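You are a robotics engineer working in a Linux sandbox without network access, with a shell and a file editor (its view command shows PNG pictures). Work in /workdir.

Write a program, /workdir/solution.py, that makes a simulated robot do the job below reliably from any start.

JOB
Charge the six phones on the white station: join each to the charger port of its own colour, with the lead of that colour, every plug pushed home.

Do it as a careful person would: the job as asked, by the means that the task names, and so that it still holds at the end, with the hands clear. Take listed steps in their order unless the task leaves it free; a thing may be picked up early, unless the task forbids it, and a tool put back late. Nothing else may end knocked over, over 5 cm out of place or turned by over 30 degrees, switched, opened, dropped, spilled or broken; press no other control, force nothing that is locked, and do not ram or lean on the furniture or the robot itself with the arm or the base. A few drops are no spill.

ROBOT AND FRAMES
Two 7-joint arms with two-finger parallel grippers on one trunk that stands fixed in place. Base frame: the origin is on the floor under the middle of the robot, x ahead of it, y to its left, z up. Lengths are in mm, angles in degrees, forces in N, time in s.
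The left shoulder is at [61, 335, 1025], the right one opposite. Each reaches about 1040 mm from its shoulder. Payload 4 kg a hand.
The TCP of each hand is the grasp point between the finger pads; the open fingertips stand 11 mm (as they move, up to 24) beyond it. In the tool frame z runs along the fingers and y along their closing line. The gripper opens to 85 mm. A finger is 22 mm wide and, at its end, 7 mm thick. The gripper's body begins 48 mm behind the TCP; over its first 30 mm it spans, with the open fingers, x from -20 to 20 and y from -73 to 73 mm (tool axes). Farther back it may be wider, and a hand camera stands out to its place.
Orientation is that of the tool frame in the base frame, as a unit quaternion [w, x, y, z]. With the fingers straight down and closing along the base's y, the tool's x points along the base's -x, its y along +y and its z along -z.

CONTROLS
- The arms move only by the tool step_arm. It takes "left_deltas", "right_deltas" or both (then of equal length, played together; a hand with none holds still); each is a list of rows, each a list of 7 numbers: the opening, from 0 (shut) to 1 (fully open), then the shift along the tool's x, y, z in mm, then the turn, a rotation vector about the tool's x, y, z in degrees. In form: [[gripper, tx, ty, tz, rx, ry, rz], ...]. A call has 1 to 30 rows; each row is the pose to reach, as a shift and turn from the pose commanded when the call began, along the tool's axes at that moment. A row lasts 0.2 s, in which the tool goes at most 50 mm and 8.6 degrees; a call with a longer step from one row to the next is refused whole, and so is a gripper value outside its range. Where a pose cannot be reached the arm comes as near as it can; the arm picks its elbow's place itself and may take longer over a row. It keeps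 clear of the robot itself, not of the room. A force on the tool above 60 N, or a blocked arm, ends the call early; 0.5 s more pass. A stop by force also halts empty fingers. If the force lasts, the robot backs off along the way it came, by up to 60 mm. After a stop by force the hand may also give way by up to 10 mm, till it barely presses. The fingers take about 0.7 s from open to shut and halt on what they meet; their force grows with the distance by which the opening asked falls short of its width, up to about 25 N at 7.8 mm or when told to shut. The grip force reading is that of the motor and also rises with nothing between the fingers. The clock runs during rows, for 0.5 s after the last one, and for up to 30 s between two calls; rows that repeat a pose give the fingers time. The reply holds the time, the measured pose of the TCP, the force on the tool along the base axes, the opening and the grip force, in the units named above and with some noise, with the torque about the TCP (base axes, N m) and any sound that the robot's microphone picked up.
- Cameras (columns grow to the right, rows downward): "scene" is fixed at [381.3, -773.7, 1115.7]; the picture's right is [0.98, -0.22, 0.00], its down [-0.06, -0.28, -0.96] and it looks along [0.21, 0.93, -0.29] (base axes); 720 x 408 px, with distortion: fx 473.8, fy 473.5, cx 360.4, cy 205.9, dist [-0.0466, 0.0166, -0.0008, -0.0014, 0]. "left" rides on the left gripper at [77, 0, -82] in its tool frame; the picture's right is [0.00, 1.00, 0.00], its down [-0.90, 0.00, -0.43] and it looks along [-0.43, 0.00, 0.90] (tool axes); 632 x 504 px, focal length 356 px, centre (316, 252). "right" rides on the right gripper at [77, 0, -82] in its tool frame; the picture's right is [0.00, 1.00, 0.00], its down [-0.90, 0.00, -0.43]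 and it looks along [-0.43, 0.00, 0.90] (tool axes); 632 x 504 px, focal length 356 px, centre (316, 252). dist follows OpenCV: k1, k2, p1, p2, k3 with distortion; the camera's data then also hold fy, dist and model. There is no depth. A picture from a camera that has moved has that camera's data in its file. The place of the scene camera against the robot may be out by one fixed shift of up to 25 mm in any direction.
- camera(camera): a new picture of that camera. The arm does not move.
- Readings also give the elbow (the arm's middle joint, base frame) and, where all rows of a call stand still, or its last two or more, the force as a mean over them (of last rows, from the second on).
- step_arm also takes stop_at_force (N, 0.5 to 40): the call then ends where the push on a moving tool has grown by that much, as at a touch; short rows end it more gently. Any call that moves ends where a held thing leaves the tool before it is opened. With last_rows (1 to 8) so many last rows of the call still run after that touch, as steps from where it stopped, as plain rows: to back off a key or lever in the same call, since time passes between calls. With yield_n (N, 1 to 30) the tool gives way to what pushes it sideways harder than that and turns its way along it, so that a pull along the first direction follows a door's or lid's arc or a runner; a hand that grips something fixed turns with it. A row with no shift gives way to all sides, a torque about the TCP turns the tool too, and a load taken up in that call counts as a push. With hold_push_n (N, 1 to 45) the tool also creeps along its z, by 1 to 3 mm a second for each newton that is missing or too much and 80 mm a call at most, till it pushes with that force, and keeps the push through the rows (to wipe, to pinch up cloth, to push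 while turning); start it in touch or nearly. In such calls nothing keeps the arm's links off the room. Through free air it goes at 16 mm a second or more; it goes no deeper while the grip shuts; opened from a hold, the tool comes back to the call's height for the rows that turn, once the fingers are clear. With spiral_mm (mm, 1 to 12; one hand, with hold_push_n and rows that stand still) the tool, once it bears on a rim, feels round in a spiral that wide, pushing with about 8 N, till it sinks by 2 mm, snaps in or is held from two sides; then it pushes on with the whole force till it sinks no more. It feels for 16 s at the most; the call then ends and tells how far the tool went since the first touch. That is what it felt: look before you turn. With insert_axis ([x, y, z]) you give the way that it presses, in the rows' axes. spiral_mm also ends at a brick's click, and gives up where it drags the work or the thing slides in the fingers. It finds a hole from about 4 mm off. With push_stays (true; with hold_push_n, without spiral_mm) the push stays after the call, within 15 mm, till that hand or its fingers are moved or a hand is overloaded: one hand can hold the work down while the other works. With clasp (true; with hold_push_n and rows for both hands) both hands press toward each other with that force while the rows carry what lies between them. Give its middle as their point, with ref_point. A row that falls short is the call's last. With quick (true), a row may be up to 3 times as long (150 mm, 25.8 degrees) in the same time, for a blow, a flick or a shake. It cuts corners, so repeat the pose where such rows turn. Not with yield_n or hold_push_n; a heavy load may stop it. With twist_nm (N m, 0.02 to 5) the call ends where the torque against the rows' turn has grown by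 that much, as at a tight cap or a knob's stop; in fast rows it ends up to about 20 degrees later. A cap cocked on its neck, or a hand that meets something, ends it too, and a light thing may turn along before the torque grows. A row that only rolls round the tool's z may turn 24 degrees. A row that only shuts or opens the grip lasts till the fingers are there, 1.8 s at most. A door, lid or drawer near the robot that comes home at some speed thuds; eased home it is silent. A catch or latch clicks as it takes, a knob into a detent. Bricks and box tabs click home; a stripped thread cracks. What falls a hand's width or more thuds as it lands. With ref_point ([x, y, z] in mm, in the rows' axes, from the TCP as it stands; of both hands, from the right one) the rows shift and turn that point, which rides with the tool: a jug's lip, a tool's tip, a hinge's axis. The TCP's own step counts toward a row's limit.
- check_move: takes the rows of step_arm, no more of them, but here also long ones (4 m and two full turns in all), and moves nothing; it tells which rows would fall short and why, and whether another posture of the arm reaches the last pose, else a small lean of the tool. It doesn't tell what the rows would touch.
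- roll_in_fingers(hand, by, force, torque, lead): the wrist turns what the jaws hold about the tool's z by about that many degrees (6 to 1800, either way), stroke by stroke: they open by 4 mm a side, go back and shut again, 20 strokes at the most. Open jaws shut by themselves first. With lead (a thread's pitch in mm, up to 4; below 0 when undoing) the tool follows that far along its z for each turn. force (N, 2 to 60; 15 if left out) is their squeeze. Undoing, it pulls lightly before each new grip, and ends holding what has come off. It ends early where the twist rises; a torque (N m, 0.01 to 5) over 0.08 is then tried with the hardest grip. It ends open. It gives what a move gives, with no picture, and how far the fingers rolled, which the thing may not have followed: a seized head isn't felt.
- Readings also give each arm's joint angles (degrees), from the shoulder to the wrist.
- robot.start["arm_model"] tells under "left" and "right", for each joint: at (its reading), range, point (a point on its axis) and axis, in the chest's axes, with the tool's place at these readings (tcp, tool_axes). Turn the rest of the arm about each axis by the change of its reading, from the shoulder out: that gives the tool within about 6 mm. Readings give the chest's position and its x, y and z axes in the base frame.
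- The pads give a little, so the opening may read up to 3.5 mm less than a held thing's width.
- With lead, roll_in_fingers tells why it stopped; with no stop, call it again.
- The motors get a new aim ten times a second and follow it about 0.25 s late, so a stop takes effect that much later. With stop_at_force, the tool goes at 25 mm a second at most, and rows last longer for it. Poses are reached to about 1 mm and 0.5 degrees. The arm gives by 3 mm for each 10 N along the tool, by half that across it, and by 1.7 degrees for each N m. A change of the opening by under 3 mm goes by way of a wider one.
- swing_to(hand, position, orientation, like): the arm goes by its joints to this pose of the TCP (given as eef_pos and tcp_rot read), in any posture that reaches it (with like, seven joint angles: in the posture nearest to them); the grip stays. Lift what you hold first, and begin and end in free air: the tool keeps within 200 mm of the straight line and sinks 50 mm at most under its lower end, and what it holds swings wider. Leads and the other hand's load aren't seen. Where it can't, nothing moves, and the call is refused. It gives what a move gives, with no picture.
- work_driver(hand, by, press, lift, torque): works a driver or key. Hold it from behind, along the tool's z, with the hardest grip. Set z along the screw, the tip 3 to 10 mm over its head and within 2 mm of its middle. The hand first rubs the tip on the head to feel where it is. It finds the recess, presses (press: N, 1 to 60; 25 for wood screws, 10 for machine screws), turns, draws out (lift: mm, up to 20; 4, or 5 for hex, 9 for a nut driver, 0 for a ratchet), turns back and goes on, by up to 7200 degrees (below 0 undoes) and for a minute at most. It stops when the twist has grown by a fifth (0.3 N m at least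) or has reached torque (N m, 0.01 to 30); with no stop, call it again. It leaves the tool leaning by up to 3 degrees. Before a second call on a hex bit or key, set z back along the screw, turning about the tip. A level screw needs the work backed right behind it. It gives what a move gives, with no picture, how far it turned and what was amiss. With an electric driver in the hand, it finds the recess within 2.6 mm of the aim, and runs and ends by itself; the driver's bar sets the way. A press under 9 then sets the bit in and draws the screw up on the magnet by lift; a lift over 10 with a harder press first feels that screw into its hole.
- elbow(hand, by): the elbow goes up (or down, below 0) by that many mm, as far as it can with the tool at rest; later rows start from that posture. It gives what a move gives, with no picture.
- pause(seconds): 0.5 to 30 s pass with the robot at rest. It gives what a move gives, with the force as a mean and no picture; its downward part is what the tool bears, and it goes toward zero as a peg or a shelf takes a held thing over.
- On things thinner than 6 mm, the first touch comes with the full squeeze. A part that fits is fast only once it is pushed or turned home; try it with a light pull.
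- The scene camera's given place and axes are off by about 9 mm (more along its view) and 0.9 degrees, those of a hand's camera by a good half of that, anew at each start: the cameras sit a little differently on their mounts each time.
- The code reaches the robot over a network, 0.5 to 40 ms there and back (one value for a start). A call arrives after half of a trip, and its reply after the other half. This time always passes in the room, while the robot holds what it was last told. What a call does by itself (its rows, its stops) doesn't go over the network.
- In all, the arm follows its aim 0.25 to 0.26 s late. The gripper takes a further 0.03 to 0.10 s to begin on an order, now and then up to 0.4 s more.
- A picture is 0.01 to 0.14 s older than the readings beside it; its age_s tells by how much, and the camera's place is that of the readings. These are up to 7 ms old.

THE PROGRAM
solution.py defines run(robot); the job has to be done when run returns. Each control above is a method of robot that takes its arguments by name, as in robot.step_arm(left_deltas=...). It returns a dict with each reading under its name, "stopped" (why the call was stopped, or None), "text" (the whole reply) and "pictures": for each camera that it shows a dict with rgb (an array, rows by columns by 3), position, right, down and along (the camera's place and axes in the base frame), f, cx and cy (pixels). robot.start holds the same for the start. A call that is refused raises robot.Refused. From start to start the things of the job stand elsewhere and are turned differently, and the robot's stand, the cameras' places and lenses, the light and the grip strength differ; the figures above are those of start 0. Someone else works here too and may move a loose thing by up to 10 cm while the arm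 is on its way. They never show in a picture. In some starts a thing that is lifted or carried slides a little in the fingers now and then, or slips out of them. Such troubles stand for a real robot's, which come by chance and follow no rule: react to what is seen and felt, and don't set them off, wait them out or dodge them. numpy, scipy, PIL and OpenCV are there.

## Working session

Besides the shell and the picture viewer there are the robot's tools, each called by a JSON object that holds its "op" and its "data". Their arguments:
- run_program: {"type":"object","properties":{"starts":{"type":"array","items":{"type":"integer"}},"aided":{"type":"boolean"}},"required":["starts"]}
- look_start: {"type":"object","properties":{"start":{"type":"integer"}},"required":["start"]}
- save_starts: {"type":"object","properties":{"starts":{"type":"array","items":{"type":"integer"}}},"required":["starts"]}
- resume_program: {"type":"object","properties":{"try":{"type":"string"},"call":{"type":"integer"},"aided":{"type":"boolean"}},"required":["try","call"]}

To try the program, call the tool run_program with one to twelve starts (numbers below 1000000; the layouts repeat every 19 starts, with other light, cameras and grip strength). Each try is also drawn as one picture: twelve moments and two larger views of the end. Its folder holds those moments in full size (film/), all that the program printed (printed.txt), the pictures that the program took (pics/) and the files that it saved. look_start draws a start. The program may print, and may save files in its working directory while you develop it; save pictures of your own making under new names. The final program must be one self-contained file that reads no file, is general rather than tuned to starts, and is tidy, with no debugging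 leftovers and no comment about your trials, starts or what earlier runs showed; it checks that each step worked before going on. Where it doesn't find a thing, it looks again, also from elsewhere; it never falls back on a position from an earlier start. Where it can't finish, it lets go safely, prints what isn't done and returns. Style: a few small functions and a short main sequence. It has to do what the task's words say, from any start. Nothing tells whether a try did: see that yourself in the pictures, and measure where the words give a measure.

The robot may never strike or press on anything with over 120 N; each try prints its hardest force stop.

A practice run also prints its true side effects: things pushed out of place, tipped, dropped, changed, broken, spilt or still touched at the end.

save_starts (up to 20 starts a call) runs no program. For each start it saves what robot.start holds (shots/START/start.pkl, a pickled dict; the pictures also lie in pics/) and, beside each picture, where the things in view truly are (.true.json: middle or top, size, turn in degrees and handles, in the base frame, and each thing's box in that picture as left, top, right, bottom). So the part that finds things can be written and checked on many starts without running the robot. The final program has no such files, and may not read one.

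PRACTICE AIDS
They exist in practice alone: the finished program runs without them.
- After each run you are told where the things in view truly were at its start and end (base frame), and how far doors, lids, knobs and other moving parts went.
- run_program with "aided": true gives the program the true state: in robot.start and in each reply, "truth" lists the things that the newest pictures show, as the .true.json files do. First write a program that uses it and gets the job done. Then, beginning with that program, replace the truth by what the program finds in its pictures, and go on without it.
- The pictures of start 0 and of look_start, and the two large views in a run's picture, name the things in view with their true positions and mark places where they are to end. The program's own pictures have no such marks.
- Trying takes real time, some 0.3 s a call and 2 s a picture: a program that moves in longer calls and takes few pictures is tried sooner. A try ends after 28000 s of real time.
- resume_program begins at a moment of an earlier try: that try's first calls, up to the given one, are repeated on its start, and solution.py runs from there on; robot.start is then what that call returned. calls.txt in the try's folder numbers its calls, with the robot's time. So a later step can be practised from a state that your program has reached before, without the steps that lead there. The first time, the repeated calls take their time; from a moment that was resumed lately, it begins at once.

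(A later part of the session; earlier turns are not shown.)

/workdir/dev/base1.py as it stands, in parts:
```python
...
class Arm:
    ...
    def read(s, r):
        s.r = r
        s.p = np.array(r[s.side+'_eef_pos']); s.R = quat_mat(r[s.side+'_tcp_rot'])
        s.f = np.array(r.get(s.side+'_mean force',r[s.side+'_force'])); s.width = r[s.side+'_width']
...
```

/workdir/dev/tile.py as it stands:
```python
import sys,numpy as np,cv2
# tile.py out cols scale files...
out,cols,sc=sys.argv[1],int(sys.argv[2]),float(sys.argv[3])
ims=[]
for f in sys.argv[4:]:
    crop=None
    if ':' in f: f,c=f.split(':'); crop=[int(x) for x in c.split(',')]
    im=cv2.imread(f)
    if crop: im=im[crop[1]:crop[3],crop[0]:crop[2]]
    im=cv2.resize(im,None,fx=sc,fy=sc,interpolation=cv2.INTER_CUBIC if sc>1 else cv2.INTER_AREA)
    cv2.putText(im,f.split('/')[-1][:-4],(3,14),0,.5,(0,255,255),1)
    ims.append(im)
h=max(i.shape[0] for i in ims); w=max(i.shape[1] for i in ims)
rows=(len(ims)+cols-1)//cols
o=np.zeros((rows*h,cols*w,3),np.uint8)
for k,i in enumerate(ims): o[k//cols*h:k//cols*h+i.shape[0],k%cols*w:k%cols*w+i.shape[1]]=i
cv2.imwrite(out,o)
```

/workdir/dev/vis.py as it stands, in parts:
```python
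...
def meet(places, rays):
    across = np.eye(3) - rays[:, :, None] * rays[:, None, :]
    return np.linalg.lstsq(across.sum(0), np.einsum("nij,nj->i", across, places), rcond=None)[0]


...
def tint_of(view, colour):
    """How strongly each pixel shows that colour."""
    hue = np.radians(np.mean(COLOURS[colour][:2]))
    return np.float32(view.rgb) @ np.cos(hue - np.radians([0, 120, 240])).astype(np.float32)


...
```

{"op": "run_program", "data": {"starts": [0], "aided": true}}

```text
start 0: the program ran to its end; ended at 73 s after 42 calls; force stops 0; side effects: ch purple is still touched; ch purple c is still touched; picture: runs/006_start0/film.png
truly, at the start (base frame, mm): red lead middle [633.0, -112.0, 770.0]; large red plug middle [614.0, -18.0, 772.0], turned 0.0 degrees; small red plug middle [654.0, -22.0, 771.0], turned 0.0 degrees; yellow lead middle [561.0, -325.0, 770.0]; large yellow plug middle [541.0, -231.0, 772.0], turned 0.0 degrees; small yellow plug middle [581.0, -235.0, 771.0], turned 0.0 degrees; blue lead middle [634.0, 100.0, 770.0]; large blue plug middle [615.0, 195.0, 772.0], turned 0.0 degrees; small blue plug middle [655.0, 191.0, 771.0], turned 0.0 degrees; pink lead middle [562.0, 101.0, 770.0]; large pink plug middle [543.0, 195.0, 772.0], turned 0.0 degrees; small pink plug middle [583.0, 191.0, 771.0], turned 0.0 degrees; purple lead middle [633.0, -325.0, 770.0]; large purple plug middle [613.0, -231.0, 772.0], turned 0.0 degrees; small purple plug middle [653.0, -235.0, 771.0], turned 0.0 degrees; orange lead middle [562.0, -112.0, 770.0]
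truly, at the end (base frame, mm): red lead middle [633.0, -112.0, 770.0]; large red plug middle [614.0, -18.0, 772.0], turned 0.0 degrees; small red plug middle [654.0, -22.0, 771.0], turned 0.0 degrees; yellow lead middle [561.0, -325.0, 770.0]; large yellow plug middle [541.0, -231.0, 772.0], turned 0.0 degrees; small yellow plug middle [581.0, -235.0, 771.0], turned 0.0 degrees; blue lead middle [634.0, 100.0, 770.0]; large blue plug middle [615.0, 195.0, 772.0], turned 0.0 degrees; small blue plug middle [655.0, 191.0, 771.0], turned 0.0 degrees; pink lead middle [562.0, 101.0, 770.0]; large pink plug middle [543.0, 195.0, 772.0], turned 0.0 degrees; small pink plug middle [583.0, 191.0, 771.0], turned 0.0 degrees; purple lead middle [591.0, -233.0, 799.0]; large purple plug middle [670.0, -263.0, 790.0], turned -91.0 degrees; small purple plug middle [681.0, -225.0, 826.0], turned -90.0 degrees; orange lead middle [562.0, -112.0, 770.0]
0.02] 12.6 24.8  
r 52.8 [ 657.1 -224.9  852. ] err [0.92 0.2  0.35] F [ 0.06 -0.1  -0.01] T [0.01, -0.03, 0.03] 12.6 24.6  
look 4 [ 76.96  -0.2  -81.91] [('large purple plug', [670.0, -263.0, 790.0], -89.0, 84), ('small purple plug', [662.0, -225.0, 825.0], -89.0, 90)]
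r 54.0 [ 675.  -225.2  850.9] err [-1.18 -0.1  -0.75] F [ 0.15 -0.19 -0.39] T [-0.01, 0.01, -0.01] 12.6 24.7  
r 55.0 [ 683.5 -225.3  851.3] err [ 0.32 -0.2  -0.35] F [ 0.01  0.   -0.23] T [0.0, -0.03, 0.01] 12.6 24.6  
r 59.5 [ 698.8 -224.   852.8] err [15.3  1.3  1.5] F [-9.54 -0.56  1.77] T [-0.02, -0.04, -0.03] 12.6 24.7 stopped in row 3 (right hand): it sank and bears again, or is held from two sides; the commanded pose is now the measured one ['the right tool went since the first touch: [9.8, 0.8, 0.9]', 'heard: snap', 'stopped in row 3 (right hand): it sank and bears again, or is held from two sides; the commanded pose is now the measured one']
look 5 [ 77.17  -0.57 -81.78] [('large purple plug', [670.0, -263.0, 790.0], -90.0, 85), ('small purple plug', [699.0, -225.0, 825.0], -90.0, 84)]
r 60.6 [ 697.7 -224.2  852.8] err [ 0.4 -0.2  0. ] F [ 0.58  0.   -0.29] T [0.0, -0.06, 0.01] 12.6 24.6  
r 61.7 [ 697.1 -223.9  852.9] err [0.9 0.3 0.1] F [ 0.25  0.39 -0.11] T [0.0, -0.03, -0.01] 12.6 25.0  
r 62.8 [ 694.8 -224.4  852.6] err [-0.8 -0.5 -0.3] F [ 0.21  0.   -0.68] T [0.01, 0.0, -0.01] 12.6 24.9  
r 63.9 [ 694.  -223.9  852.5] err [ 0.7  0.5 -0.1] F [ 0.68 -0.01 -0.59] T [0.01, -0.01, 0.02] 12.6 24.4  
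r 65.0 [ 692.9 -223.9  852.3] err [ 0.4  0.  -0.2] F [0.61 0.24 0.09] T [0.02, -0.05, 0.03] 12.6 24.3  
r 66.1 [ 691.2 -223.5  852.6] err [-0.2  0.4  0.3] F [ 0.45  0.12 -0.06] T [0.0, -0.02, 0.01] 12.6 24.7  
r 67.2 [ 689.4 -224.4  853.1] err [-0.3 -0.9  0.5] F [-0.17  0.05 -0.92] T [0.01, 0.01, 0.01] 12.6 25.2  
r 68.3 [ 688.1 -224.8  853.3] err [ 0.2 -0.4  0.2] F [ 0.07 -0.32 -0.95] T [0.02, -0.03, -0.01] 12.6 24.9  
r 69.4 [ 686.4 -224.3  853.1] err [-0.2  0.5 -0.2] F [-0.11  0.01 -1.26] T [0.01, -0.05, 0.05] 12.6 25.4  
r 70.5 [ 684.  -224.9  853.2] err [-0.9 -0.6  0.1] F [-0.39 -0.15 -1.31] T [-0.01, -0.01, 0.0] 12.6 25.0  
r 71.6 [ 683.1 -224.4  852.6] err [ 0.6  0.5 -0.6] F [ 0.17  0.15 -1.12] T [0.03, -0.01, 0.0] 12.6 24.7  
r 72.7 [ 680.6 -225.1  853.3] err [-1.  -0.7  0.7] F [-0.46  0.17 -1.1 ] T [0.04, 0.01, -0.01] 12.6 24.7  
look 6 [ 76.93  -0.37 -81.73] [('large purple plug', [670.0, -263.0, 790.0], -91.0, 85), ('small purple plug', [681.0, -225.0, 826.0], -90.0, 84)]
```

```bash
cd /workdir; head -n -13 runs/006_start0/printed.txt | cut -c1-900; cd runs/006_start0/pics; python3 /workdir/dev/tile.py /tmp/a.png 3 2 $(ls 0*.png | grep -v 000_ | sed 's/$/:180,240,440,480/')
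```

```text
{'stopped': None, 'text': 'every row is in reach', 'every row is in reach': '', 'truth': [{'name': 'red lead', 'centre': [633.0, -112.0, 770.0], 'corners': [[646.0, -171.0, 770.0], [654.0, -40.0, 771.0], [614.0, -39.0, 772.0], [618.0, -168.0, 770.0]], 'top_z': 772.0}, {'name': 'large red plug', 'centre': [614.0, -18.0, 772.0], 'size': [16.0, 8.0, 44.0], 'yaw': 0.0, 'tilt': 90, 'foot_top_z': [768.0, 776.0]}, {'name': 'small red plug', 'centre': [654.0, -22.0, 771.0], 'size': [12.0, 7.0, 38.0], 'yaw': 0.0, 'tilt': 90, 'foot_top_z': [768.0, 775.0]}, {'name': 'yellow lead', 'centre': [561.0, -325.0, 770.0], 'corners': [[579.0, -383.0, 770.0], [581.0, -252.0, 771.0], [541.0, -252.0, 772.0], [548.0, -383.0, 770.0]], 'top_z': 772.0}, {'name': 'large yellow plug', 'centre': [541.0, -231.0, 772.0], 'size': [16.0, 8.0, 44.0], 'yaw': 0.0, 'tilt': 90, 'foot_top_z': [768.0, 776.0]}, {'name': 'small y
{'stopped': None, 'text': 'right hand would fall short: row 1, 2 (row 1: joint 5, 7 at its end (1 is at the shoulder); short by 17.0 mm and 11.0 degrees; no clear posture reaches the last pose from here)', 'right hand would fall short': 'row 1, 2 (row 1: joint 5, 7 at its end (1 is at the shoulder); short by 17.0 mm and 11.0 degrees; no clear posture reaches the last pose from here)', 'truth': [{'name': 'red lead', 'centre': [633.0, -112.0, 770.0], 'corners': [[646.0, -171.0, 770.0], [654.0, -40.0, 771.0], [614.0, -39.0, 772.0], [618.0, -168.0, 770.0]], 'top_z': 772.0}, {'name': 'large red plug', 'centre': [614.0, -18.0, 772.0], 'size': [16.0, 8.0, 44.0], 'yaw': 0.0, 'tilt': 90, 'foot_top_z': [768.0, 776.0]}, {'name': 'small red plug', 'centre': [654.0, -22.0, 771.0], 'size': [12.0, 7.0, 38.0], 'yaw': 0.0, 'tilt': 90, 'foot_top_z': [768.0, 775.0]}, {'name': 'yellow lead', 'centre':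 [561.
r 19.5 [ 611.6 -237.9  855.4] err [-1.2  -0.66  0.77] F [ 0.17  0.13 -0.14] T [-0.03, 0.0, -0.02] 27.8 0.0  
r 20.8 [ 613.2 -236.1  809.2] err [ 0.4   1.14 -0.43] F [ 0.12  0.28 -0.41] T [0.01, 0.03, 0.04] 27.8 0.0  
r 21.9 [ 612.9 -238.   794.6] err [ 0.1  -0.76 -0.03] F [-0.04 -0.18 -0.2 ] T [0.01, -0.01, -0.02] 27.8 0.1  
r 23.2 [ 612.9 -238.   794.7] err [0.  0.  0.1] F [-0.05  0.13 -0.1 ] T [-0.01, 0.03, -0.01] 15.9 24.9  
r 24.5 [ 612.9 -238.6  835.2] err [ 0.  -0.6  0.5] F [-0.09 -0.27  0.25] T [-0.02, -0.04, -0.01] 15.9 24.7  
r 27.8 [ 628.4 -262.5  833.8] err [ 0.8 -0.1 -0. ] F [ 0.22  0.21 -0.12] T [-0.01, -0.03, -0.01] 15.9 24.9  
r 28.9 [ 642.9 -260.8  814.3] err [0.3 1.6 0.5] F [ 0.22  0.18 -0.31] T [0.0, 0.05, -0.02] 15.9 24.8  
r 30.0 [ 655.1 -263.1  814.4] err [ 0.5 -0.7  0.6] F [ 0.27 -0.15  0.21] T [-0.01, 0.01, 0.01] 15.9 24.9  
r 37.1 [ 670.5 -261.9  813. ] err [15.4  1.2 -1.4] F [-8.42 -0.38  0.63] T [-0.02, 0.01, 0.0] 15.9 24.4 stopped in row 3 (right hand): it sank and bears again, or is held from two sides; the commanded pose is now the measured one ['the right tool went since the first touch: [10.9, 0.8, -1.2]', 'heard: snap', 'stopped in row 3 (right hand): it sank and bears again, or is held from two sides; the commanded pose is now the measured one']
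['stopped', 'text', 't', 'the right tool went since the first touch', 'chest position', 'chest axes', 'heard', 'stopped in row 3 (right hand)', 'truth', 'pictures']
look 1 [ 76.99  -0.2  -81.69] [('large purple plug', [675.0, -262.0, 789.0], -90.0, 88), ('small purple plug', [647.0, -234.0, 771.0], -35.0, 90)]
r 39.4 [ 667.5 -262.2  812.9] err [ 5.  -0.3 -0.1] F [ 9.3  1.3 -1.5] T [0.04, -0.18, 0.06] 15.9 24.8  
r 41.1 [ 667.5 -262.3  812.8] err [ 0.  -0.1 -0.1] F [0.1  0.19 0.09] T [0.01, -0.04, 0.02] 28.1 0.0  
r 42.6 [ 662.9 -261.3  883.3] err [-4.6  1.   0.5] F [-0.25 -0.09  0.18] T [0.0, -0.01, -0.02] 28.1 0.0  
look 2 [ 77.16  -0.22 -82.  ] [('large purple plug', [672.0, -263.0, 789.0], -90.0, 88), ('small purple plug', [647.0, -234.0, 771.0], -35.0, 90)]
r 44.9 [ 642.9 -240.3  853.2] err [-0.18 -0.7  -1.43] F [-0.17  0.28  0.23] T [0.04, 0.03, 0.01] 28.1 0.1  
r 46.2 [ 642.7 -240.   809.3] err [-0.38 -0.4  -0.33] F [ 0.25 -0.05 -0.53] T [0.02, -0.01, 0.01] 28.1 0.0  
r 47.3 [ 643.6 -239.4  800.1] err [0.52 0.2  5.47] F [-3.77 -1.68  9.22] T [-0.17, -0.1, -0.13] 27.6 0.1  
r 49.0 [ 644.9 -238.9  799. ] err [ 1.3  0.5 -1.1] F [-0.45 -0.77  6.61] T [-0.01, 0.02, -0.04] 12.6 24.9  
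look 3 [ 77.17   0.15 -82.01] [('large purple plug', [671.0, -263.0, 786.0], -90.0, 95), ('small purple plug', [648.0, -234.0, 771.0], -34.0, 90)]
r 50.5 [ 644.  -238.3  865.9] err [-0.9  0.6 -3.1] F [0.24 0.15 0.63] T [-0.01, 0.02, -0.02] 12.6 24.8  
r 52.8 [ 657.1 -224.9  852. ] err [0.92 0.2  0.35] F [ 0.06 -0.1  -0.01] T [0.01, -0.03, 0.03] 12.6 24.6  
look 4 [ 76.96  -0.2  -81.91] [('large purple plug', [670.0, -263.0, 790.0], -89.0, 84), ('small purple plug', [662.0, -225.0, 825.0], -89.0, 90)]
r 54.0 [ 675.  -225.2  850.9] err [-1.18 -0.1  -0.75] F [ 0.15 -0.19 -0.39] T [-0.01, 0.01, -0.01] 12.6 24.7  
r 55.0 [ 683.5 -225.3  851.3] err [ 0.32 -0.2  -0.35] F [ 0.01  0.   -0.23] T [0.0, -0.03, 0.01] 12.6 24.6  
r 59.5 [ 698.8 -224.   852.8] err [15.3  1.3  1.5] F [-9.54 -0.56  1.77] T [-0.02, -0.04, -0.03] 12.6 24.7 stopped in row 3 (right hand): it sank and bears again, or is held from two sides; the commanded pose is now the measured one ['the right tool went since the first touch: [9.8, 0.8, 0.9]', 'heard: snap', 'stopped in row 3 (right hand): it sank and bears again, or is held from two sides; the commanded pose is now the measured one']
look 5 [ 77.17  -0.57 -81.78] [('large purple plug', [670.0, -263.0, 790.0], -90.0, 85), ('small purple plug', [699.0, -225.0, 825.0], -90.0, 84)]
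```

View /tmp/a.png

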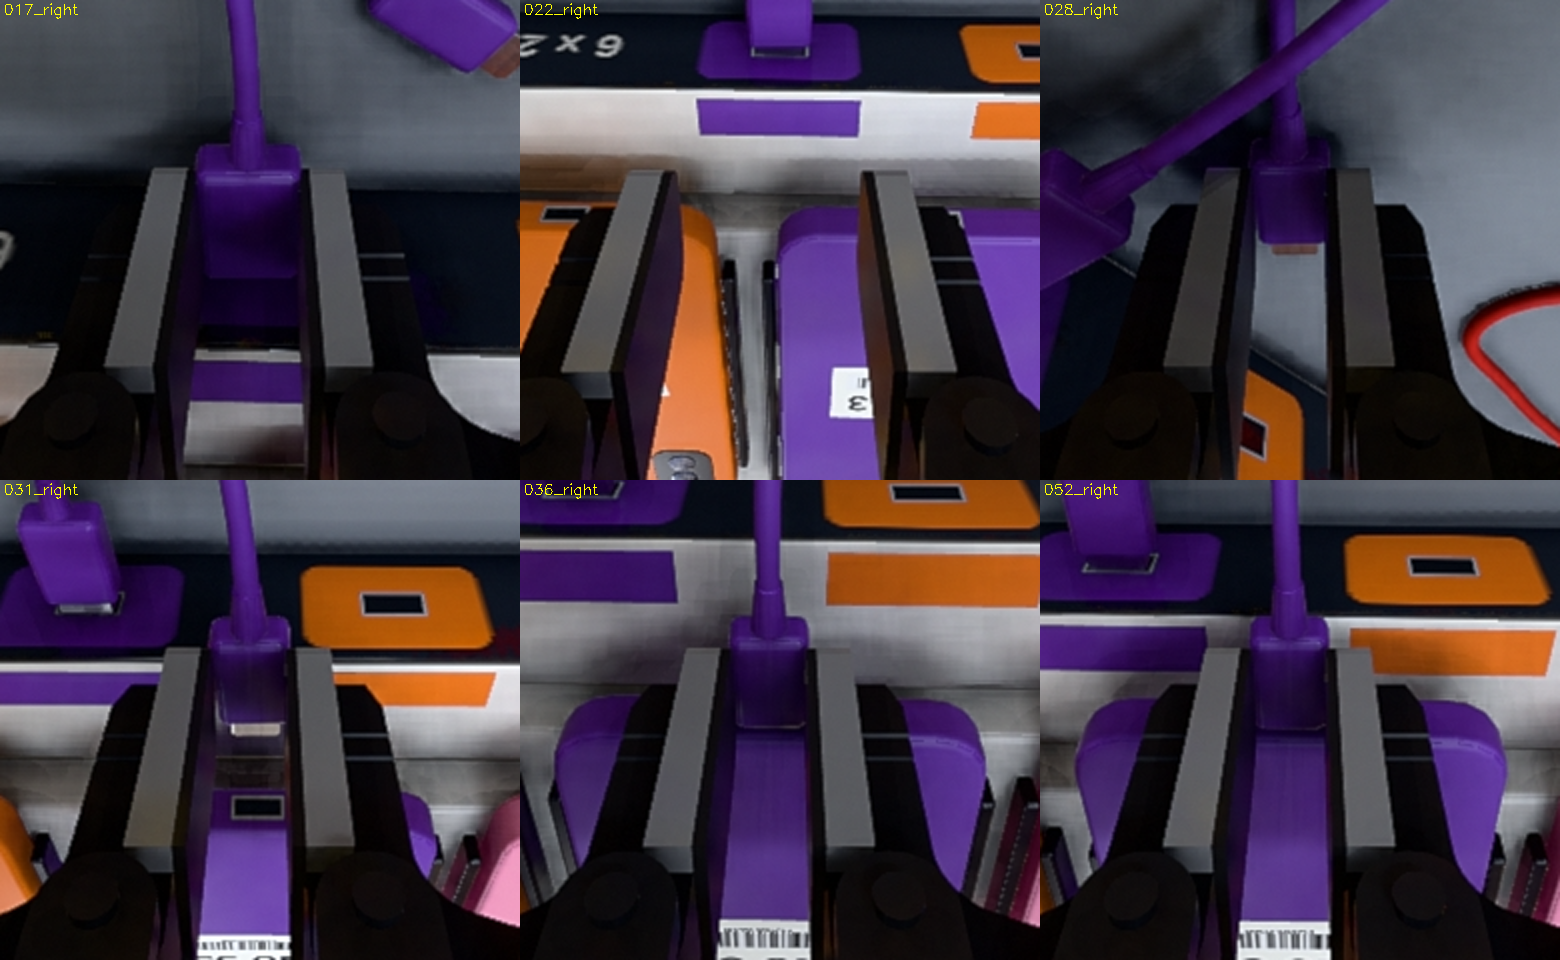

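```bash
cd /workdir; cp dev/vis.py dev/vis_old.py; cat > dev/p1_vision.py <<'E'
"""Joins six phones to the charger ports of their colours with the leads of those colours.

Lengths are in mm, angles in degrees. Frames are 4 x 4 matrices in the base frame. A plug's frame
lies in the middle of its coloured body, with x toward its metal shell and y across its width.
"""
import itertools

import cv2
import numpy as np
from scipy import ndimage
from scipy.optimize import least_squares
from scipy.spatial.transform import Rotation
from scipy.special import ndtr

# Lowest and highest hue, lowest and highest saturation.
COLOURS = {"red": (350, 373, 0.55, 1), "orange": (13, 37, 0.4, 1), "yellow": (37, 66, 0.33, 1),
           "blue": (200, 243, 0.45, 1), "purple": (246, 300, 0.36, 1), "pink": (305, 358, 0.19, 0.62)}
# Large plugs fit the charger and small ones the phones.
BODY = {"large": np.array([25.6, 15.8, 7.8]), "small": np.array([21.5, 12.0, 6.5])}
SHELL = {"large": 10.0, "small": 7.0}
SLEEVE = np.array([12.0, 4.6, 4.6])
SLOT = {"large": np.array([13.1, 5.3]), "small": np.array([9.5, 3.6])}
RIM, ROUNDING = 0.7, 1.5
CHARGER_PORT_HEIGHT = 20.6
UP = np.array([0.0, 0.0, 1.0])
CORNERS = np.array(list(itertools.product((-1, 1), repeat=3)))


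class Setback(Exception):
    """A step didn't work out and may be tried again."""


# ---------------------------------------------------------------- geometry

def unit(v):
    return v / np.linalg.norm(v, axis=-1, keepdims=True)


def frame(place=(0, 0, 0), yaw=0.0, dip=0.0, roll=0.0):
    matrix = np.eye(4)
    matrix[:3, :3] = Rotation.from_euler("ZYX", [yaw, dip, roll], degrees=True).as_matrix()
    matrix[:3, 3] = place
    return matrix


def angles(pose):
    return Rotation.from_matrix(pose[:3, :3]).as_euler("ZYX", degrees=True)


def origin(pose):
    return pose[..., :3, 3]


def apply(pose, points):
    return np.asarray(points) @ pose[:3, :3].T + origin(pose)


def within(pose, points):
    return (points - origin(pose)) @ pose[:3, :3]


def between(first, second):
    return np.linalg.inv(first) @ second


def meet(places, rays):
    """The point nearest to all the rays."""
    across = np.eye(3) - rays[:, :, None] * rays[:, None, :]
    return np.linalg.lstsq(across.sum(0), np.einsum("nij,nj->i", across, places), rcond=None)[0]


def sample(image, pixels):
    return ndimage.map_coordinates(np.float32(image), [pixels[..., 1], pixels[..., 0]], order=1)


class View:
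    """A hand camera's picture. `mount` is how that camera sits off its given place."""

    def __init__(self, picture, mount):
        self.rgb, self.mount = picture["rgb"], mount
        self.f, self.middle = picture["f"], np.array([picture["cx"], picture["cy"]]) - 0.5
        self.given = frame(picture["position"])
        axes = np.column_stack([picture[name] for name in ("right", "down", "along")])
        self.given[:3, :3] = Rotation.from_matrix(axes).as_matrix()
        hue, saturation, self.value = cv2.split(cv2.cvtColor(np.float32(self.rgb) / 255, cv2.COLOR_RGB2HSV))
        vivid = self.value * saturation > 0.11
        self.masks = {colour: vivid & ((hue - h0) % 360 < h1 - h0) & (saturation > s0) & (saturation <= s1)
                      for colour, (h0, h1, s0, s1) in COLOURS.items()}

    @property
    def pose(self):
        return self.given @ self.mount

    @property
    def place(self):
        return origin(self.pose)

    def project(self, points):
        local = within(self.pose, points)
        return self.middle + self.f * local[..., :2] / np.maximum(local[..., 2:], 1)

    def rays(self, pixels):
        flat = (pixels - self.middle) / self.f
        return unit(np.concatenate([flat, np.ones_like(flat[..., :1])], -1) @ self.pose[:3, :3].T)

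    def on_plane(self, pixels, point, normal=UP):
        rays = self.rays(pixels)
        return self.place + rays * ((point - self.place) @ normal / (rays @ normal))[..., None]

    def tint(self, colour):
        """How strongly each pixel shows that colour."""
        return self.rgb @ np.cos(np.radians(np.mean(COLOURS[colour][:2]) - np.array([0, 120, 240])))


# ---------------------------------------------------------------- finding the ports

def find_slots(view):
    """Dark slots with one colour beyond both ends, as (colour, pixel, length in pixels)."""
    closed = cv2.morphologyEx(view.value, cv2.MORPH_CLOSE, np.ones((21, 21), np.uint8))
    labels, _ = ndimage.label(view.value < 0.5 * closed, np.ones((3, 3)))
    slots = []
    for index, box in enumerate(ndimage.find_objects(labels), 1):
        pixels = np.argwhere(labels[box] == index)[:, ::-1] + [box[1].start, box[0].start]
        if not 8 <= len(pixels) <= 900:
            continue
        spread, axes = np.linalg.eigh(np.cov(pixels.T))
        width, length = np.sqrt(12 * spread + 1)
        if len(pixels) < 0.75 * width * length or length < 1.3 * width:
            continue
        beyond = np.array([0.65, 0.8, 0.95]) * length + 2
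        ends = pixels.mean(0) + np.outer(np.r_[beyond, -beyond], axes[:, 1])
        slots += [(colour, pixels.mean(0), length) for colour, mask in view.masks.items()
                  if sample(mask, ends).mean() > 0.75]
    return slots


def best_crossings(sightings):
    """The two points on which most of these (camera place, ray, apparent length) of slots agree."""
    places, rays, lengths = map(np.array, zip(*sightings))
    options = []
    for pair in map(list, itertools.combinations(range(len(rays)), 2)):
        if rays[pair[0]] @ rays[pair[1]] < 0.98:
            offsets = meet(places[pair], rays[pair]) - places
            miss = np.linalg.norm(np.cross(offsets, rays), axis=1)
            size = lengths * np.sum(offsets * rays, 1)
            agree = (miss < 12) & (size > 5) & (size < 19)
            if agree[pair].all():
                options.append((np.sum(15 - miss[agree]), agree))
    points, used = [], np.zeros(len(rays), bool)
    for _, agree in sorted(options, key=lambda option: -option[0]):
        if not (agree & used).any():
            points.append(meet(places[agree], rays[agree]))
            used |= agree
    return points[:2]


def rough_ports(views):
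    """Places of the ports by (colour, kind); of a colour's two, the charger's is the lower."""
    slots = [(view, *slot) for view in views for slot in find_slots(view)]
    ports = {}
    for colour in COLOURS:
        own = [(view.place, view.rays(pixel), length / view.f) for view, c, pixel, length in slots if c == colour]
        points = best_crossings(own) if own else []
        if len(points) == 2:
            ports[colour, "large"], ports[colour, "small"] = sorted(points, key=lambda point: point[2])
    return ports


def station_frame(ports):
    """On the mat under the middle of the charger's ports, with x into the station."""
    row = np.array([place for (_, kind), place in ports.items() if kind == "large"])
    normal = np.linalg.svd(row[:, :2] - row[:, :2].mean(0))[2][1]
    return frame(row.mean(0) - CHARGER_PORT_HEIGHT * UP, np.degrees(np.arctan(normal[1] / normal[0])))


def exact_slot(view, pixel, port, kind, station):
    """The pixel of a slot's middle, from fitting a dark slot with a bright rim; None if that doesn't fit."""
    inward, face = station[:3, 0], station[:3, 1:3]
    middle = view.on_plane(pixel, port, inward)
    grid = np.round(pixel) + np.mgrid[-35:36, -30:31].reshape(2, -1).T
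    flat = (view.on_plane(grid, port, inward) - middle) @ face
    pixel_size = np.linalg.norm((view.on_plane(pixel + np.eye(2), port, inward) - middle) @ face, axis=0)
    half = SLOT[kind] / 2
    near = (np.abs(flat) < half + RIM + [2.5, 1.2]).all(1)
    grid, flat = grid[near].astype(int), flat[near]
    if len(grid) < 40 or grid.min() < 0 or (grid.max(0) >= view.rgb.shape[1::-1]).any():
        return None
    seen = view.rgb[grid[:, 1], grid[:, 0]].astype(float)

    def misfit(x):
        off, blur = flat - x[:2], x[2] * pixel_size
        inner, outer = [(ndtr((h - off) / blur) - ndtr((-h - off) / blur)).prod(1) for h in (half, half + RIM)]
        parts = np.column_stack([inner, outer - inner, 1 - outer, (1 - outer) * off[:, 1]])
        return (parts @ np.linalg.lstsq(parts, seen, rcond=None)[0] - seen).ravel()

    fit = least_squares(misfit, [0, 0, 0.8], max_nfev=30)
    if np.sum(fit.fun ** 2) > 0.3 * np.sum((seen - seen.mean(0)) ** 2) or np.abs(fit.x[:2]).max() > 2:
        return None
    return view.project(middle + face @ fit.x[:2])


def sight_ports(views, ports):
    """Where the views show the ports, as (view, (colour, kind), pixel)."""
    station, sightings = station_frame(ports), []
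    for view in views:
        for (colour, pixel, _), kind in itertools.product(find_slots(view), BODY):
            port = ports.get((colour, kind))
            if port is not None and np.linalg.norm(np.cross(port - view.place, view.rays(pixel))) < 12:
                sightings.append((view, (colour, kind), exact_slot(view, pixel, port, kind, station)))
    return [sighting for sighting in sightings if sighting[2] is not None]


def adjust(sightings, ports, mounts):
    """Fits the ports' places and the cameras' mounts, in place; returns the median error in pixels."""

    def misfit(x):
        offsets = x[:6 * len(mounts)].reshape(-1, 6)
        for mount, offset in zip(mounts, offsets):
            mount[:] = frame(offset[:3], *offset[3:])
        ports.update(zip(ports, x[offsets.size:].reshape(-1, 3).copy()))
        errors = [view.project(ports[key]) - pixel for view, key, pixel in sightings]
        return np.concatenate(errors + list(offsets * np.repeat([0.02, 0.2], 3)))

    x = np.concatenate([np.r_[origin(mount), angles(mount)] for mount in mounts] + list(ports.values()))
    x = least_squares(misfit, x, loss="soft_l1", f_scale=2).x
    x = least_squares(misfit, x, loss="cauchy", f_scale=0.4).x
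    return np.median(np.abs(misfit(x)))


# ---------------------------------------------------------------- finding the plugs

def find_lumps(view, colour, height):
    """Pixels amid patches of that colour that, lying at that height, would be about as thick as a plug."""
    mask = cv2.morphologyEx(np.uint8(view.masks[colour]), cv2.MORPH_CLOSE, np.ones((3, 3), np.uint8))
    rays = view.rays(np.indices(mask.shape)[::-1].transpose(1, 2, 0))
    depth = (view.place[2] - height) / np.maximum(-rays[..., 2], 0.05) * (rays @ view.pose[:3, 2])
    radius = cv2.distanceTransform(mask, cv2.DIST_L2, 5) * depth / view.f
    labels, _ = ndimage.label((radius > 4) & (rays[..., 2] < -0.35))
    lumps = []
    for index, box in enumerate(ndimage.find_objects(labels), 1):
        own = labels[box] == index
        if 8 < np.sum((depth[box][own] / view.f) ** 2) < 600:
            weights = (radius[box] - 4) * own
            lumps.append(np.add(ndimage.center_of_mass(weights)[::-1], [box[1].start, box[0].start]))
    return lumps


def overlap(view, key, poses):
    """For each of these nearby poses, how well a plug's outline covers its colour in the view, from 0 to 1."""
    colour, kind = key
    middle = origin(poses).mean(0)
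    scale = view.f / np.linalg.norm(middle - view.place)
    pixels = view.project(middle) + np.mgrid[-28:28:1.2, -28:28:1.2].reshape(2, -1).T * scale
    coloured = sample(view.masks[colour], pixels) > 0.5
    inverse = np.float32(1 / (view.rays(pixels) @ poses[:, :3, :3] + 1e-9))
    eyes = np.float32(np.einsum("ni,nij->nj", view.place - origin(poses), poses[:, :3, :3]))[:, None]

    def hits(size, back=0.0):
        centre, half = (np.float32([-back, 0, 0]) - eyes) * inverse, np.float32(size / 2) * np.abs(inverse)
        return (centre - half).max(2) < (centre + half).min(2)

    plug = hits(BODY[kind] - 0.4) | hits(SLEEVE, (BODY[kind][0] + SLEEVE[0]) / 2)
    return np.sum(plug & coloured, 1) / np.maximum(np.sum(plug | coloured & hits(BODY[kind] + 6), 1), 1)


def outline(eye, kind):
    """Points on the edges that bound a plug's body as seen from there, and their normals, in its frame."""
    core = BODY[kind] / 2 - ROUNDING
    points, normals = [], []
    for axis, count in zip(np.eye(3), (13, 11, 4)):
        for corner in CORNERS[CORNERS @ axis > 0] - axis:
            normal = unit(np.cross(eye - corner * core, axis))
            normal *= np.sign(normal @ corner)
            if (normal * corner >= 0).all():
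                points += [(corner + t * axis) * core + ROUNDING * normal for t in np.linspace(-1, 1, count)]
                normals += [normal] * count
    return np.array(points), np.array(normals)


def find_edges(view, key, pose, reach):
    """Pairs outline points with the colour's edge within reach, as (points, pixels, outward directions)."""
    colour, kind = key
    points, normals = outline(within(pose, view.place), kind)
    pixels = view.project(apply(pose, points))
    outward = view.project(apply(pose, points + normals)) - pixels
    span = max(3.0, reach * np.linalg.norm(outward, axis=1).mean())
    outward, steps = unit(outward), np.arange(-span, span, 0.25)
    lines = pixels[:, None] + steps[:, None] * outward[:, None]
    drop = -ndimage.gaussian_filter1d(sample(view.tint(colour), lines), 4, order=1, mode="nearest")
    drop *= sample(view.masks[colour], lines - 2.5 * outward[:, None]) > 0.5
    best = drop.argmax(1)
    good = (drop.max(1) > 1) & (best > 0) & (best < len(steps) - 1)
    return points[good], (pixels + steps[best, None] * outward)[good], outward[good]


def fit_plug(views, key, start, leeway):
    """Fits a plug's outline to the views; leeway is how far x, y, z, yaw, dip and roll may be off."""
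    def moved(x):
        return start @ frame(x[:3], *x[3:])

    def misfit(x, edges):
        pose = moved(x)
        errors = np.concatenate([np.sum((view.project(apply(pose, points)) - pixels) * outward, 1)
                                 for view, (points, pixels, outward) in zip(views, edges)])
        return np.r_[np.sign(errors) * np.sqrt(np.log1p(errors ** 2)), x / leeway]

    x = np.zeros(6)
    for reach in (4, 2, 1):
        x = least_squares(misfit, x, args=([find_edges(view, key, moved(x), reach) for view in views],)).x
    return moved(x)


def best_plug(views, key, places, turns, leeway):
    """The (overlap, pose) of the plug that fits the views best, starting from these places and turns."""
    best = (0.0, None)
    turns = np.array([frame((0, 0, 0), *turn) for turn in turns])
    for place in places:
        poses = frame(place) @ turns
        scores = np.mean([overlap(view, key, poses) for view in views], 0)
        for start in poses[np.argsort(-scores)[:3]]:
            pose = fit_plug(views, key, start, leeway)
            score = np.mean([overlap(view, key, pose[None]) for view in views])
            if score > best[0]:
                best = (score, pose)
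    return best


def spot_plug(view, key, mat, may_lie):
    """A plug's rough (overlap, pose) from one view, taking it to lie flat where may_lie allows."""
    height = mat + BODY[key[1]][2] / 2
    places = [view.on_plane(pixel, height * UP) for pixel in find_lumps(view, key[0], height)]
    turns = [(yaw, 0, 0) for yaw in range(0, 360, 15)]
    return best_plug([view], key, filter(may_lie, places), turns, [9, 9, 0.01, 20, 0.01, 0.01])


def measure_plug(views, key, mat, near):
    """A plug's (overlap, pose) from two close views, however it lies."""
    eyes = np.array([view.place for view in views])
    rays = [[view.rays(pixel) for pixel in find_lumps(view, key[0], near[2])] for view in views]
    places = []
    for pair in map(np.array, itertools.product(*rays)):
        place = meet(eyes, pair)
        if np.linalg.norm(place - near) < 45 and np.abs(np.cross(place - eyes, pair)).max() < 4:
            places.append(place)
    turns = itertools.product(range(0, 360, 15), (-20, 0, 20, 45, 70), (-30, 0, 30, 90))
    score, pose = best_plug(views, key, places, turns, [9, 9, 9, 20, 20, 20])
    if pose is not None:
        level = frame([*origin(pose)[:2], mat + BODY[key[1]][2] / 2], angles(pose)[0])
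        if abs(pose[2, 3] - level[2, 3]) < 1.5 and abs(pose[2, 0]) < 0.06 and abs(pose[2, 1]) < 0.2:
            pose = level
    return score, pose
E
cat > dev/t5.py <<'E'
exec(open('dev/p1_vision.py').read())
import pickle,glob,time
np.set_printoptions(precision=2,suppress=True,linewidth=150)
M={'left':np.eye(4),'right':np.eye(4)}
def load(run):
    V=[]
    for f in sorted(glob.glob(f'runs/{run}/v*.pkl')):
        for c,p in pickle.load(open(f,'rb'))['pictures'].items():
            if c in M: V.append(View(p,M[c]))
    return V
V=load('003_start0')
P=rough_ports(V); print(adjust(sight_ports(V,P),P,list(M.values()))); st=station_frame(P); print(origin(st),angles(st))
ok=lambda p: -200<within(st,p)[0]<-8
for v in (V[6],load('002_start0')[0],load('004_start0')[-1]):
  for key in P:
    t=time.time(); s,p=spot_plug(v,key,st[2,3],ok)
    if p is not None: print(key,round(s,2),origin(p),angles(p),round(time.time()-t,2))
  print()
for key,near in ((('purple','large'),[613,-231,772]),(('purple','small'),[653,-233,772]),(('yellow','small'),[581,-233,772])):
    for vs in ([V[1],load('004_start0')[0]],[V[2],load('004_start0')[0]]):
        t=time.time(); s,p=measure_plug(vs,key,700,np.array(near)); print(key,round(s,2),origin(p),angles(p),round(time.time()-t,2))
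E
python3 dev/t5.py
python3 - <<'E'
import pickle,numpy as np
for i,px in ((0,[(292,172),(430,166),(340,196)]),(5,[(530,160),(400,150)]),(6,[(418,42),(455,118)])):
    v=pickle.load(open(f'/workdir/shots/{i}/start.pkl','rb'))['pictures']['scene']
    for u,w in px:
        d=v['along']+(u-v['cx'])/v['f']*v['right']+(w-v['cy'])/v['f']*v['down']; print(i,(v['position']+d*(765-v['position'][2])/d[2]).round())
E
```

```text
0.11237574114190352
[688.25 -92.84 768.  ] [-0.35  0.    0.  ]
('red', 'large') 0.91 [614.1  -17.89 771.9 ] [89.71  0.   -0.  ] 0.17
('red', 'small') 0.86 [654.31 -20.18 771.25] [89.25  0.   -0.  ] 0.14
('orange', 'large') 0.68 [583.79 -22.33 771.9 ] [90.32 -0.    0.  ] 0.12
('orange', 'small') 0.9 [581.69 -19.56 771.25] [89.23  0.   -0.  ] 0.07
('yellow', 'large') 0.62 [ 578.83 -237.33  771.9 ] [-107.42   -0.      0.  ] 0.1
('yellow', 'small') 0.88 [ 580.33 -234.92  771.25] [89.81 -0.    0.  ] 0.08
('purple', 'large') 0.89 [ 612.79 -234.16  771.9 ] [89.71 -0.    0.  ] 0.15
('purple', 'small') 0.88 [ 653.15 -235.5   771.25] [90.33 -0.   -0.  ] 0.18

('red', 'large') 0.84 [614.53 -18.06 771.9 ] [89.18  0.   -0.  ] 0.21
('red', 'small') 0.75 [613.28 -16.93 771.25] [91.9 -0.   0. ] 0.21
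('orange', 'large') 0.96 [542.12 -17.81 771.9 ] [89.55  0.    0.  ] 0.17
('orange', 'small') 0.93 [582.4  -20.03 771.25] [89.75  0.    0.  ] 0.15
('yellow', 'large') 0.88 [ 541.   -233.03  771.9 ] [90.55 -0.    0.  ] 0.2
('yellow', 'small') 0.86 [ 581.26 -234.44  771.25] [90.53 -0.    0.  ] 0.21
('blue', 'large') 0.37 [655.6  191.44 771.9 ] [72.49  0.   -0.  ] 0.11
('blue', 'small') 0.57 [655.82 193.31 771.25] [90.08  0.   -0.  ] 0.09
('purple', 'large') 0.83 [ 613.43 -232.69  771.9 ] [93.15 -0.   -0.  ] 0.28
('purple', 'small') 0.88 [ 653.77 -234.98  771.25] [91.77 -0.    0.  ] 0.19

('yellow', 'large') 0.92 [ 541.41 -231.01  771.9 ] [89.72 -0.   -0.  ] 0.25
('yellow', 'small') 0.93 [ 581.75 -233.14  771.25] [89.75 -0.   -0.  ] 0.15
('purple', 'large') 0.62 [ 649.19 -236.73  771.9 ] [56.55  0.    0.  ] 0.11
('purple', 'small') 0.92 [ 649.06 -233.2   771.25] [54.22  0.    0.  ] 0.07

('purple', 'large') 0.91 [ 612.96 -228.46  771.53] [89.7   7.71  0.16] 1.28
('purple', 'large') 0.9 [ 612.94 -231.3   771.86] [89.93 -2.58  0.2 ] 1.27
('purple', 'small') 0.89 [ 652.26 -233.13  773.62] [83.95 12.82 -4.71] 1.89
('purple', 'small') 0.89 [ 652.97 -233.66  772.04] [89.43 -0.42 -0.25] 1.16
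('yellow', 'small') 0.91 [ 580.62 -233.1   771.68] [89.87 -2.49 -0.93] 1.3
('yellow', 'small') 0.93 [ 580.7  -233.1   771.88] [90.27 -0.95  1.21] 0.78
0 [501. 789. 765.]
0 [986. 777. 765.]
0 [604. 460. 765.]
5 [ 531. -925.  765.]
5 [ 951. -811.  765.]
6 [466. 819. 765.]
6 [628. 415. 765.]
```

```bash
cd /workdir; cat > dev/dbg.py <<'E'
def draw(v,key,p,k=5,w=50):
    c=v.project(origin(p)).round()
    im=cv2.resize(cv2.getRectSubPix(v.rgb,(2*w+1,2*w+1),tuple(map(float,c))),None,fx=k,fy=k,interpolation=cv2.INTER_CUBIC)
    m=cv2.resize(cv2.getRectSubPix(np.uint8(v.masks[key[0]]),(2*w+1,2*w+1),tuple(map(float,c))),None,fx=k,fy=k,interpolation=cv2.INTER_NEAREST)
    cv2.drawContours(im,cv2.findContours(m,cv2.RETR_LIST,cv2.CHAIN_APPROX_NONE)[0],-1,(255,255,255),1)
    tp=lambda q:tuple(((q-c+w+.5)*k).astype(int))
    for q in v.project(apply(p,outline(within(p,v.place),key[1])[0])): cv2.circle(im,tp(q),2,(0,255,0),-1)
    for q in find_edges(v,key,p,2)[1]: cv2.circle(im,tp(q),2,(0,0,0),-1)
    return im
def sheet(ims,cols,out='/tmp/a.png'):
    ims=ims+[ims[0]*0]*(-len(ims)%cols)
    cv2.imwrite(out,np.vstack([np.hstack(ims[i:i+cols]) for i in range(0,len(ims),cols)])[...,::-1])
E
cat > dev/t6.py <<'E'
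exec(open('dev/t5.py').read().split('for v in (V[6]')[0]); exec(open('dev/dbg.py').read())
ims=[]
w=load('002_start0')[0]
for v,key,p in ((V[6],('purple','large'),[612.8,-231.4,772]),(w,('red','small'),[654,-20.7,771.3]),(w,('red','large'),[614,-18.6,772]),(w,('yellow','large'),[541,-231,772]),(V[1],('purple','large'),[612.8,-231.4,772]),(V[1],('purple','small'),[653,-233.5,771.3]),(V[10],('pink','small'),[583,193,771.3]),(V[10],('blue','small'),[655,193,771.3])):
    ims.append(draw(v,key,frame(p,90),6,35))
sheet(ims,4)
E
python3 dev/t6.py
```

```text
0.11237574114190352
[688.25 -92.84 768.  ] [-0.35  0.    0.  ]
```

View /tmp/a.png

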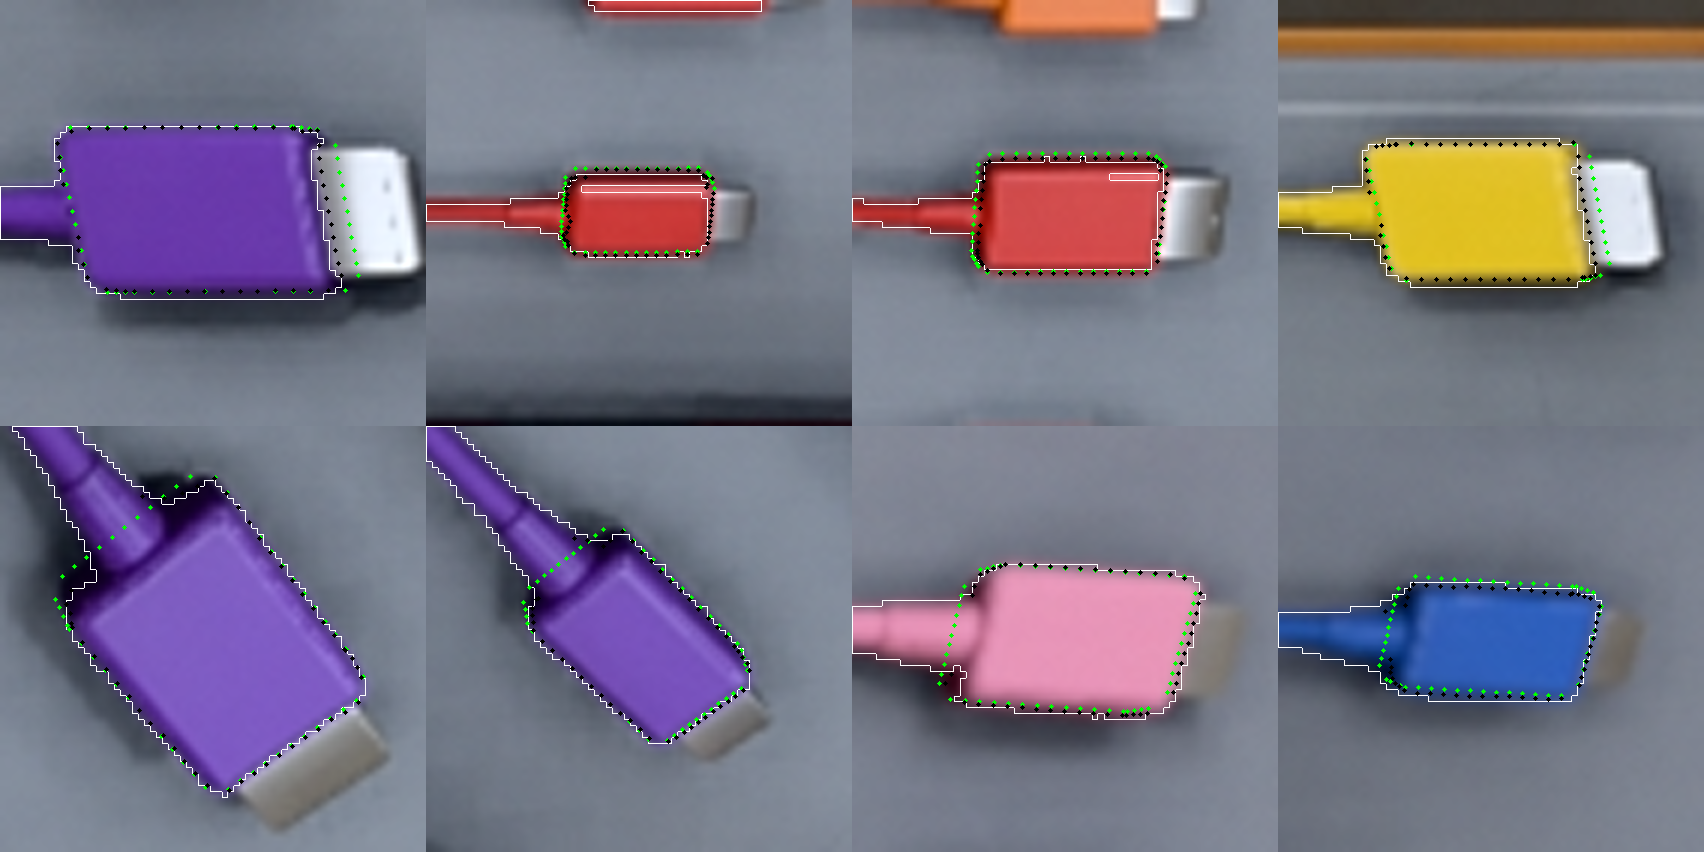

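```bash
cd /workdir; python3 - <<'E'
s=open('dev/p1_vision.py').read()
s=s.replace('''{"red": (350, 373, 0.55, 1)''','''{"red": (351, 373, 0.45, 1)''').replace('(305, 358, 0.19, 0.62)','(305, 355, 0.19, 0.7)')
s=s.replace('''        return self.rgb @ np.cos(np.radians(np.mean(COLOURS[colour][:2]) - np.array([0, 120, 240])))''',
'''        weights = np.cos(np.radians(np.mean(COLOURS[colour][:2]) - np.array([0, 120, 240])))
        rgb = np.stack([sample(channel, pixels) for channel in self.channels], -1)
        return rgb @ weights / (rgb.max(-1) + 25)''').replace('def tint(self, colour):','def tint(self, colour, pixels):').replace('each pixel shows that colour','these pixels show that colour, in light or shade')
s=s.replace('''        hue, saturation, self.value''','''        self.channels = cv2.split(np.float32(self.rgb))
        hue, saturation, self.value''')
s=s.replace('sample(view.tint(colour), lines)','view.tint(colour, lines)').replace('drop.max(1) > 1)','drop.max(1) > 0.008)')
s=s.replace('''    pixels = view.project(apply(pose, points))
    outward =''','''    pixels = view.project(apply(pose, points))
    outward =''')
s=s.replace('''    return np.array(points), np.array(normals)
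''','''    points, normals = np.array(points), np.array(normals)
    sleeve = np.outer(np.linspace(0, SLEEVE[0], 7) + BODY[kind][0] / 2, [-1, 0, 0])
    clear = np.linalg.norm(np.cross(sleeve[:, None] - eye, unit(points - eye)), axis=2).min(0) > 3.3
    return points[clear], normals[clear]
''')
s=s.replace('BODY[kind] + 6)','BODY[kind] + 10)').replace('saturation > 0.11','saturation > 0.09')
open('dev/p1_vision.py','w').write(s)
E
python3 dev/t5.py
```

```text
0.11237574114190352
[688.25 -92.84 768.  ] [-0.35  0.    0.  ]
('red', 'large') 0.9 [614.13 -18.16 771.9 ] [89.83  0.    0.  ] 0.18
('red', 'small') 0.91 [654.26 -20.31 771.25] [90.96 -0.    0.  ] 0.15
('orange', 'large') 0.6 [583.29 -22.23 771.9 ] [106.02  -0.     0.  ] 0.12
('orange', 'small') 0.92 [581.8  -19.79 771.25] [87.78 -0.   -0.  ] 0.09
('yellow', 'large') 0.64 [ 579.78 -237.05  771.9 ] [77.22  0.   -0.  ] 0.11
('yellow', 'small') 0.92 [ 580.54 -234.66  771.25] [92.21 -0.   -0.  ] 0.07
('purple', 'large') 0.86 [ 612.89 -233.84  771.9 ] [90.93 -0.   -0.  ] 0.15
('purple', 'small') 0.85 [ 653.25 -235.42  771.25] [88.95 -0.    0.  ] 0.15

('red', 'large') 0.93 [614.49 -18.42 771.9 ] [90.  0.  0.] 0.17
('red', 'small') 0.85 [654.74 -20.41 771.25] [90.42 -0.   -0.  ] 0.13
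('orange', 'large') 0.96 [542.05 -18.1  771.9 ] [90.28 -0.    0.  ] 0.18
('orange', 'small') 0.9 [582.31 -20.17 771.25] [91.22 -0.    0.  ] 0.15
('yellow', 'large') 0.88 [ 541.22 -232.87  771.9 ] [89.01 -0.    0.  ] 0.28
('yellow', 'small') 0.89 [ 581.36 -234.6   771.25] [88.56  0.    0.  ] 0.15
('blue', 'large') 0.36 [652.76 187.55 771.9 ] [76.21  0.   -0.  ] 0.11
('blue', 'small') 0.56 [655.87 193.95 771.25] [90.68 -0.   -0.  ] 0.07
('purple', 'large') 0.86 [ 613.28 -232.67  771.9 ] [90.13 -0.    0.  ] 0.21
('purple', 'small') 0.89 [ 653.57 -234.92  771.25] [90.18 -0.    0.  ] 0.14

('yellow', 'large') 0.93 [ 541.41 -231.25  771.9 ] [90.04  0.   -0.  ] 0.17
('yellow', 'small') 0.92 [ 581.8  -233.01  771.25] [89.62 -0.   -0.  ] 0.14
('purple', 'large') 0.64 [ 649.28 -236.31  771.9 ] [55.95  0.    0.  ] 0.1
('purple', 'small') 0.9 [ 649.29 -233.02  771.25] [55.56 -0.   -0.  ] 0.07

('purple', 'large') 0.94 [ 612.89 -231.09  772.18] [90.19  0.15  1.58] 1.27
('purple', 'large') 0.9 [ 612.89 -231.59  772.87] [89.97  1.79  0.52] 1.3
('purple', 'small') 0.89 [ 652.74 -233.88  772.47] [89.08  0.59 -0.29] 1.83
('purple', 'small') 0.89 [ 652.88 -233.87  772.24] [ 90.81  -3.93 -25.56] 1.16
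('yellow', 'small') 0.93 [ 580.86 -233.22  771.83] [89.67 -3.86 -4.08] 1.25
('yellow', 'small') 0.92 [ 580.89 -233.16  771.92] [89.57 -2.1  -0.84] 0.67
```

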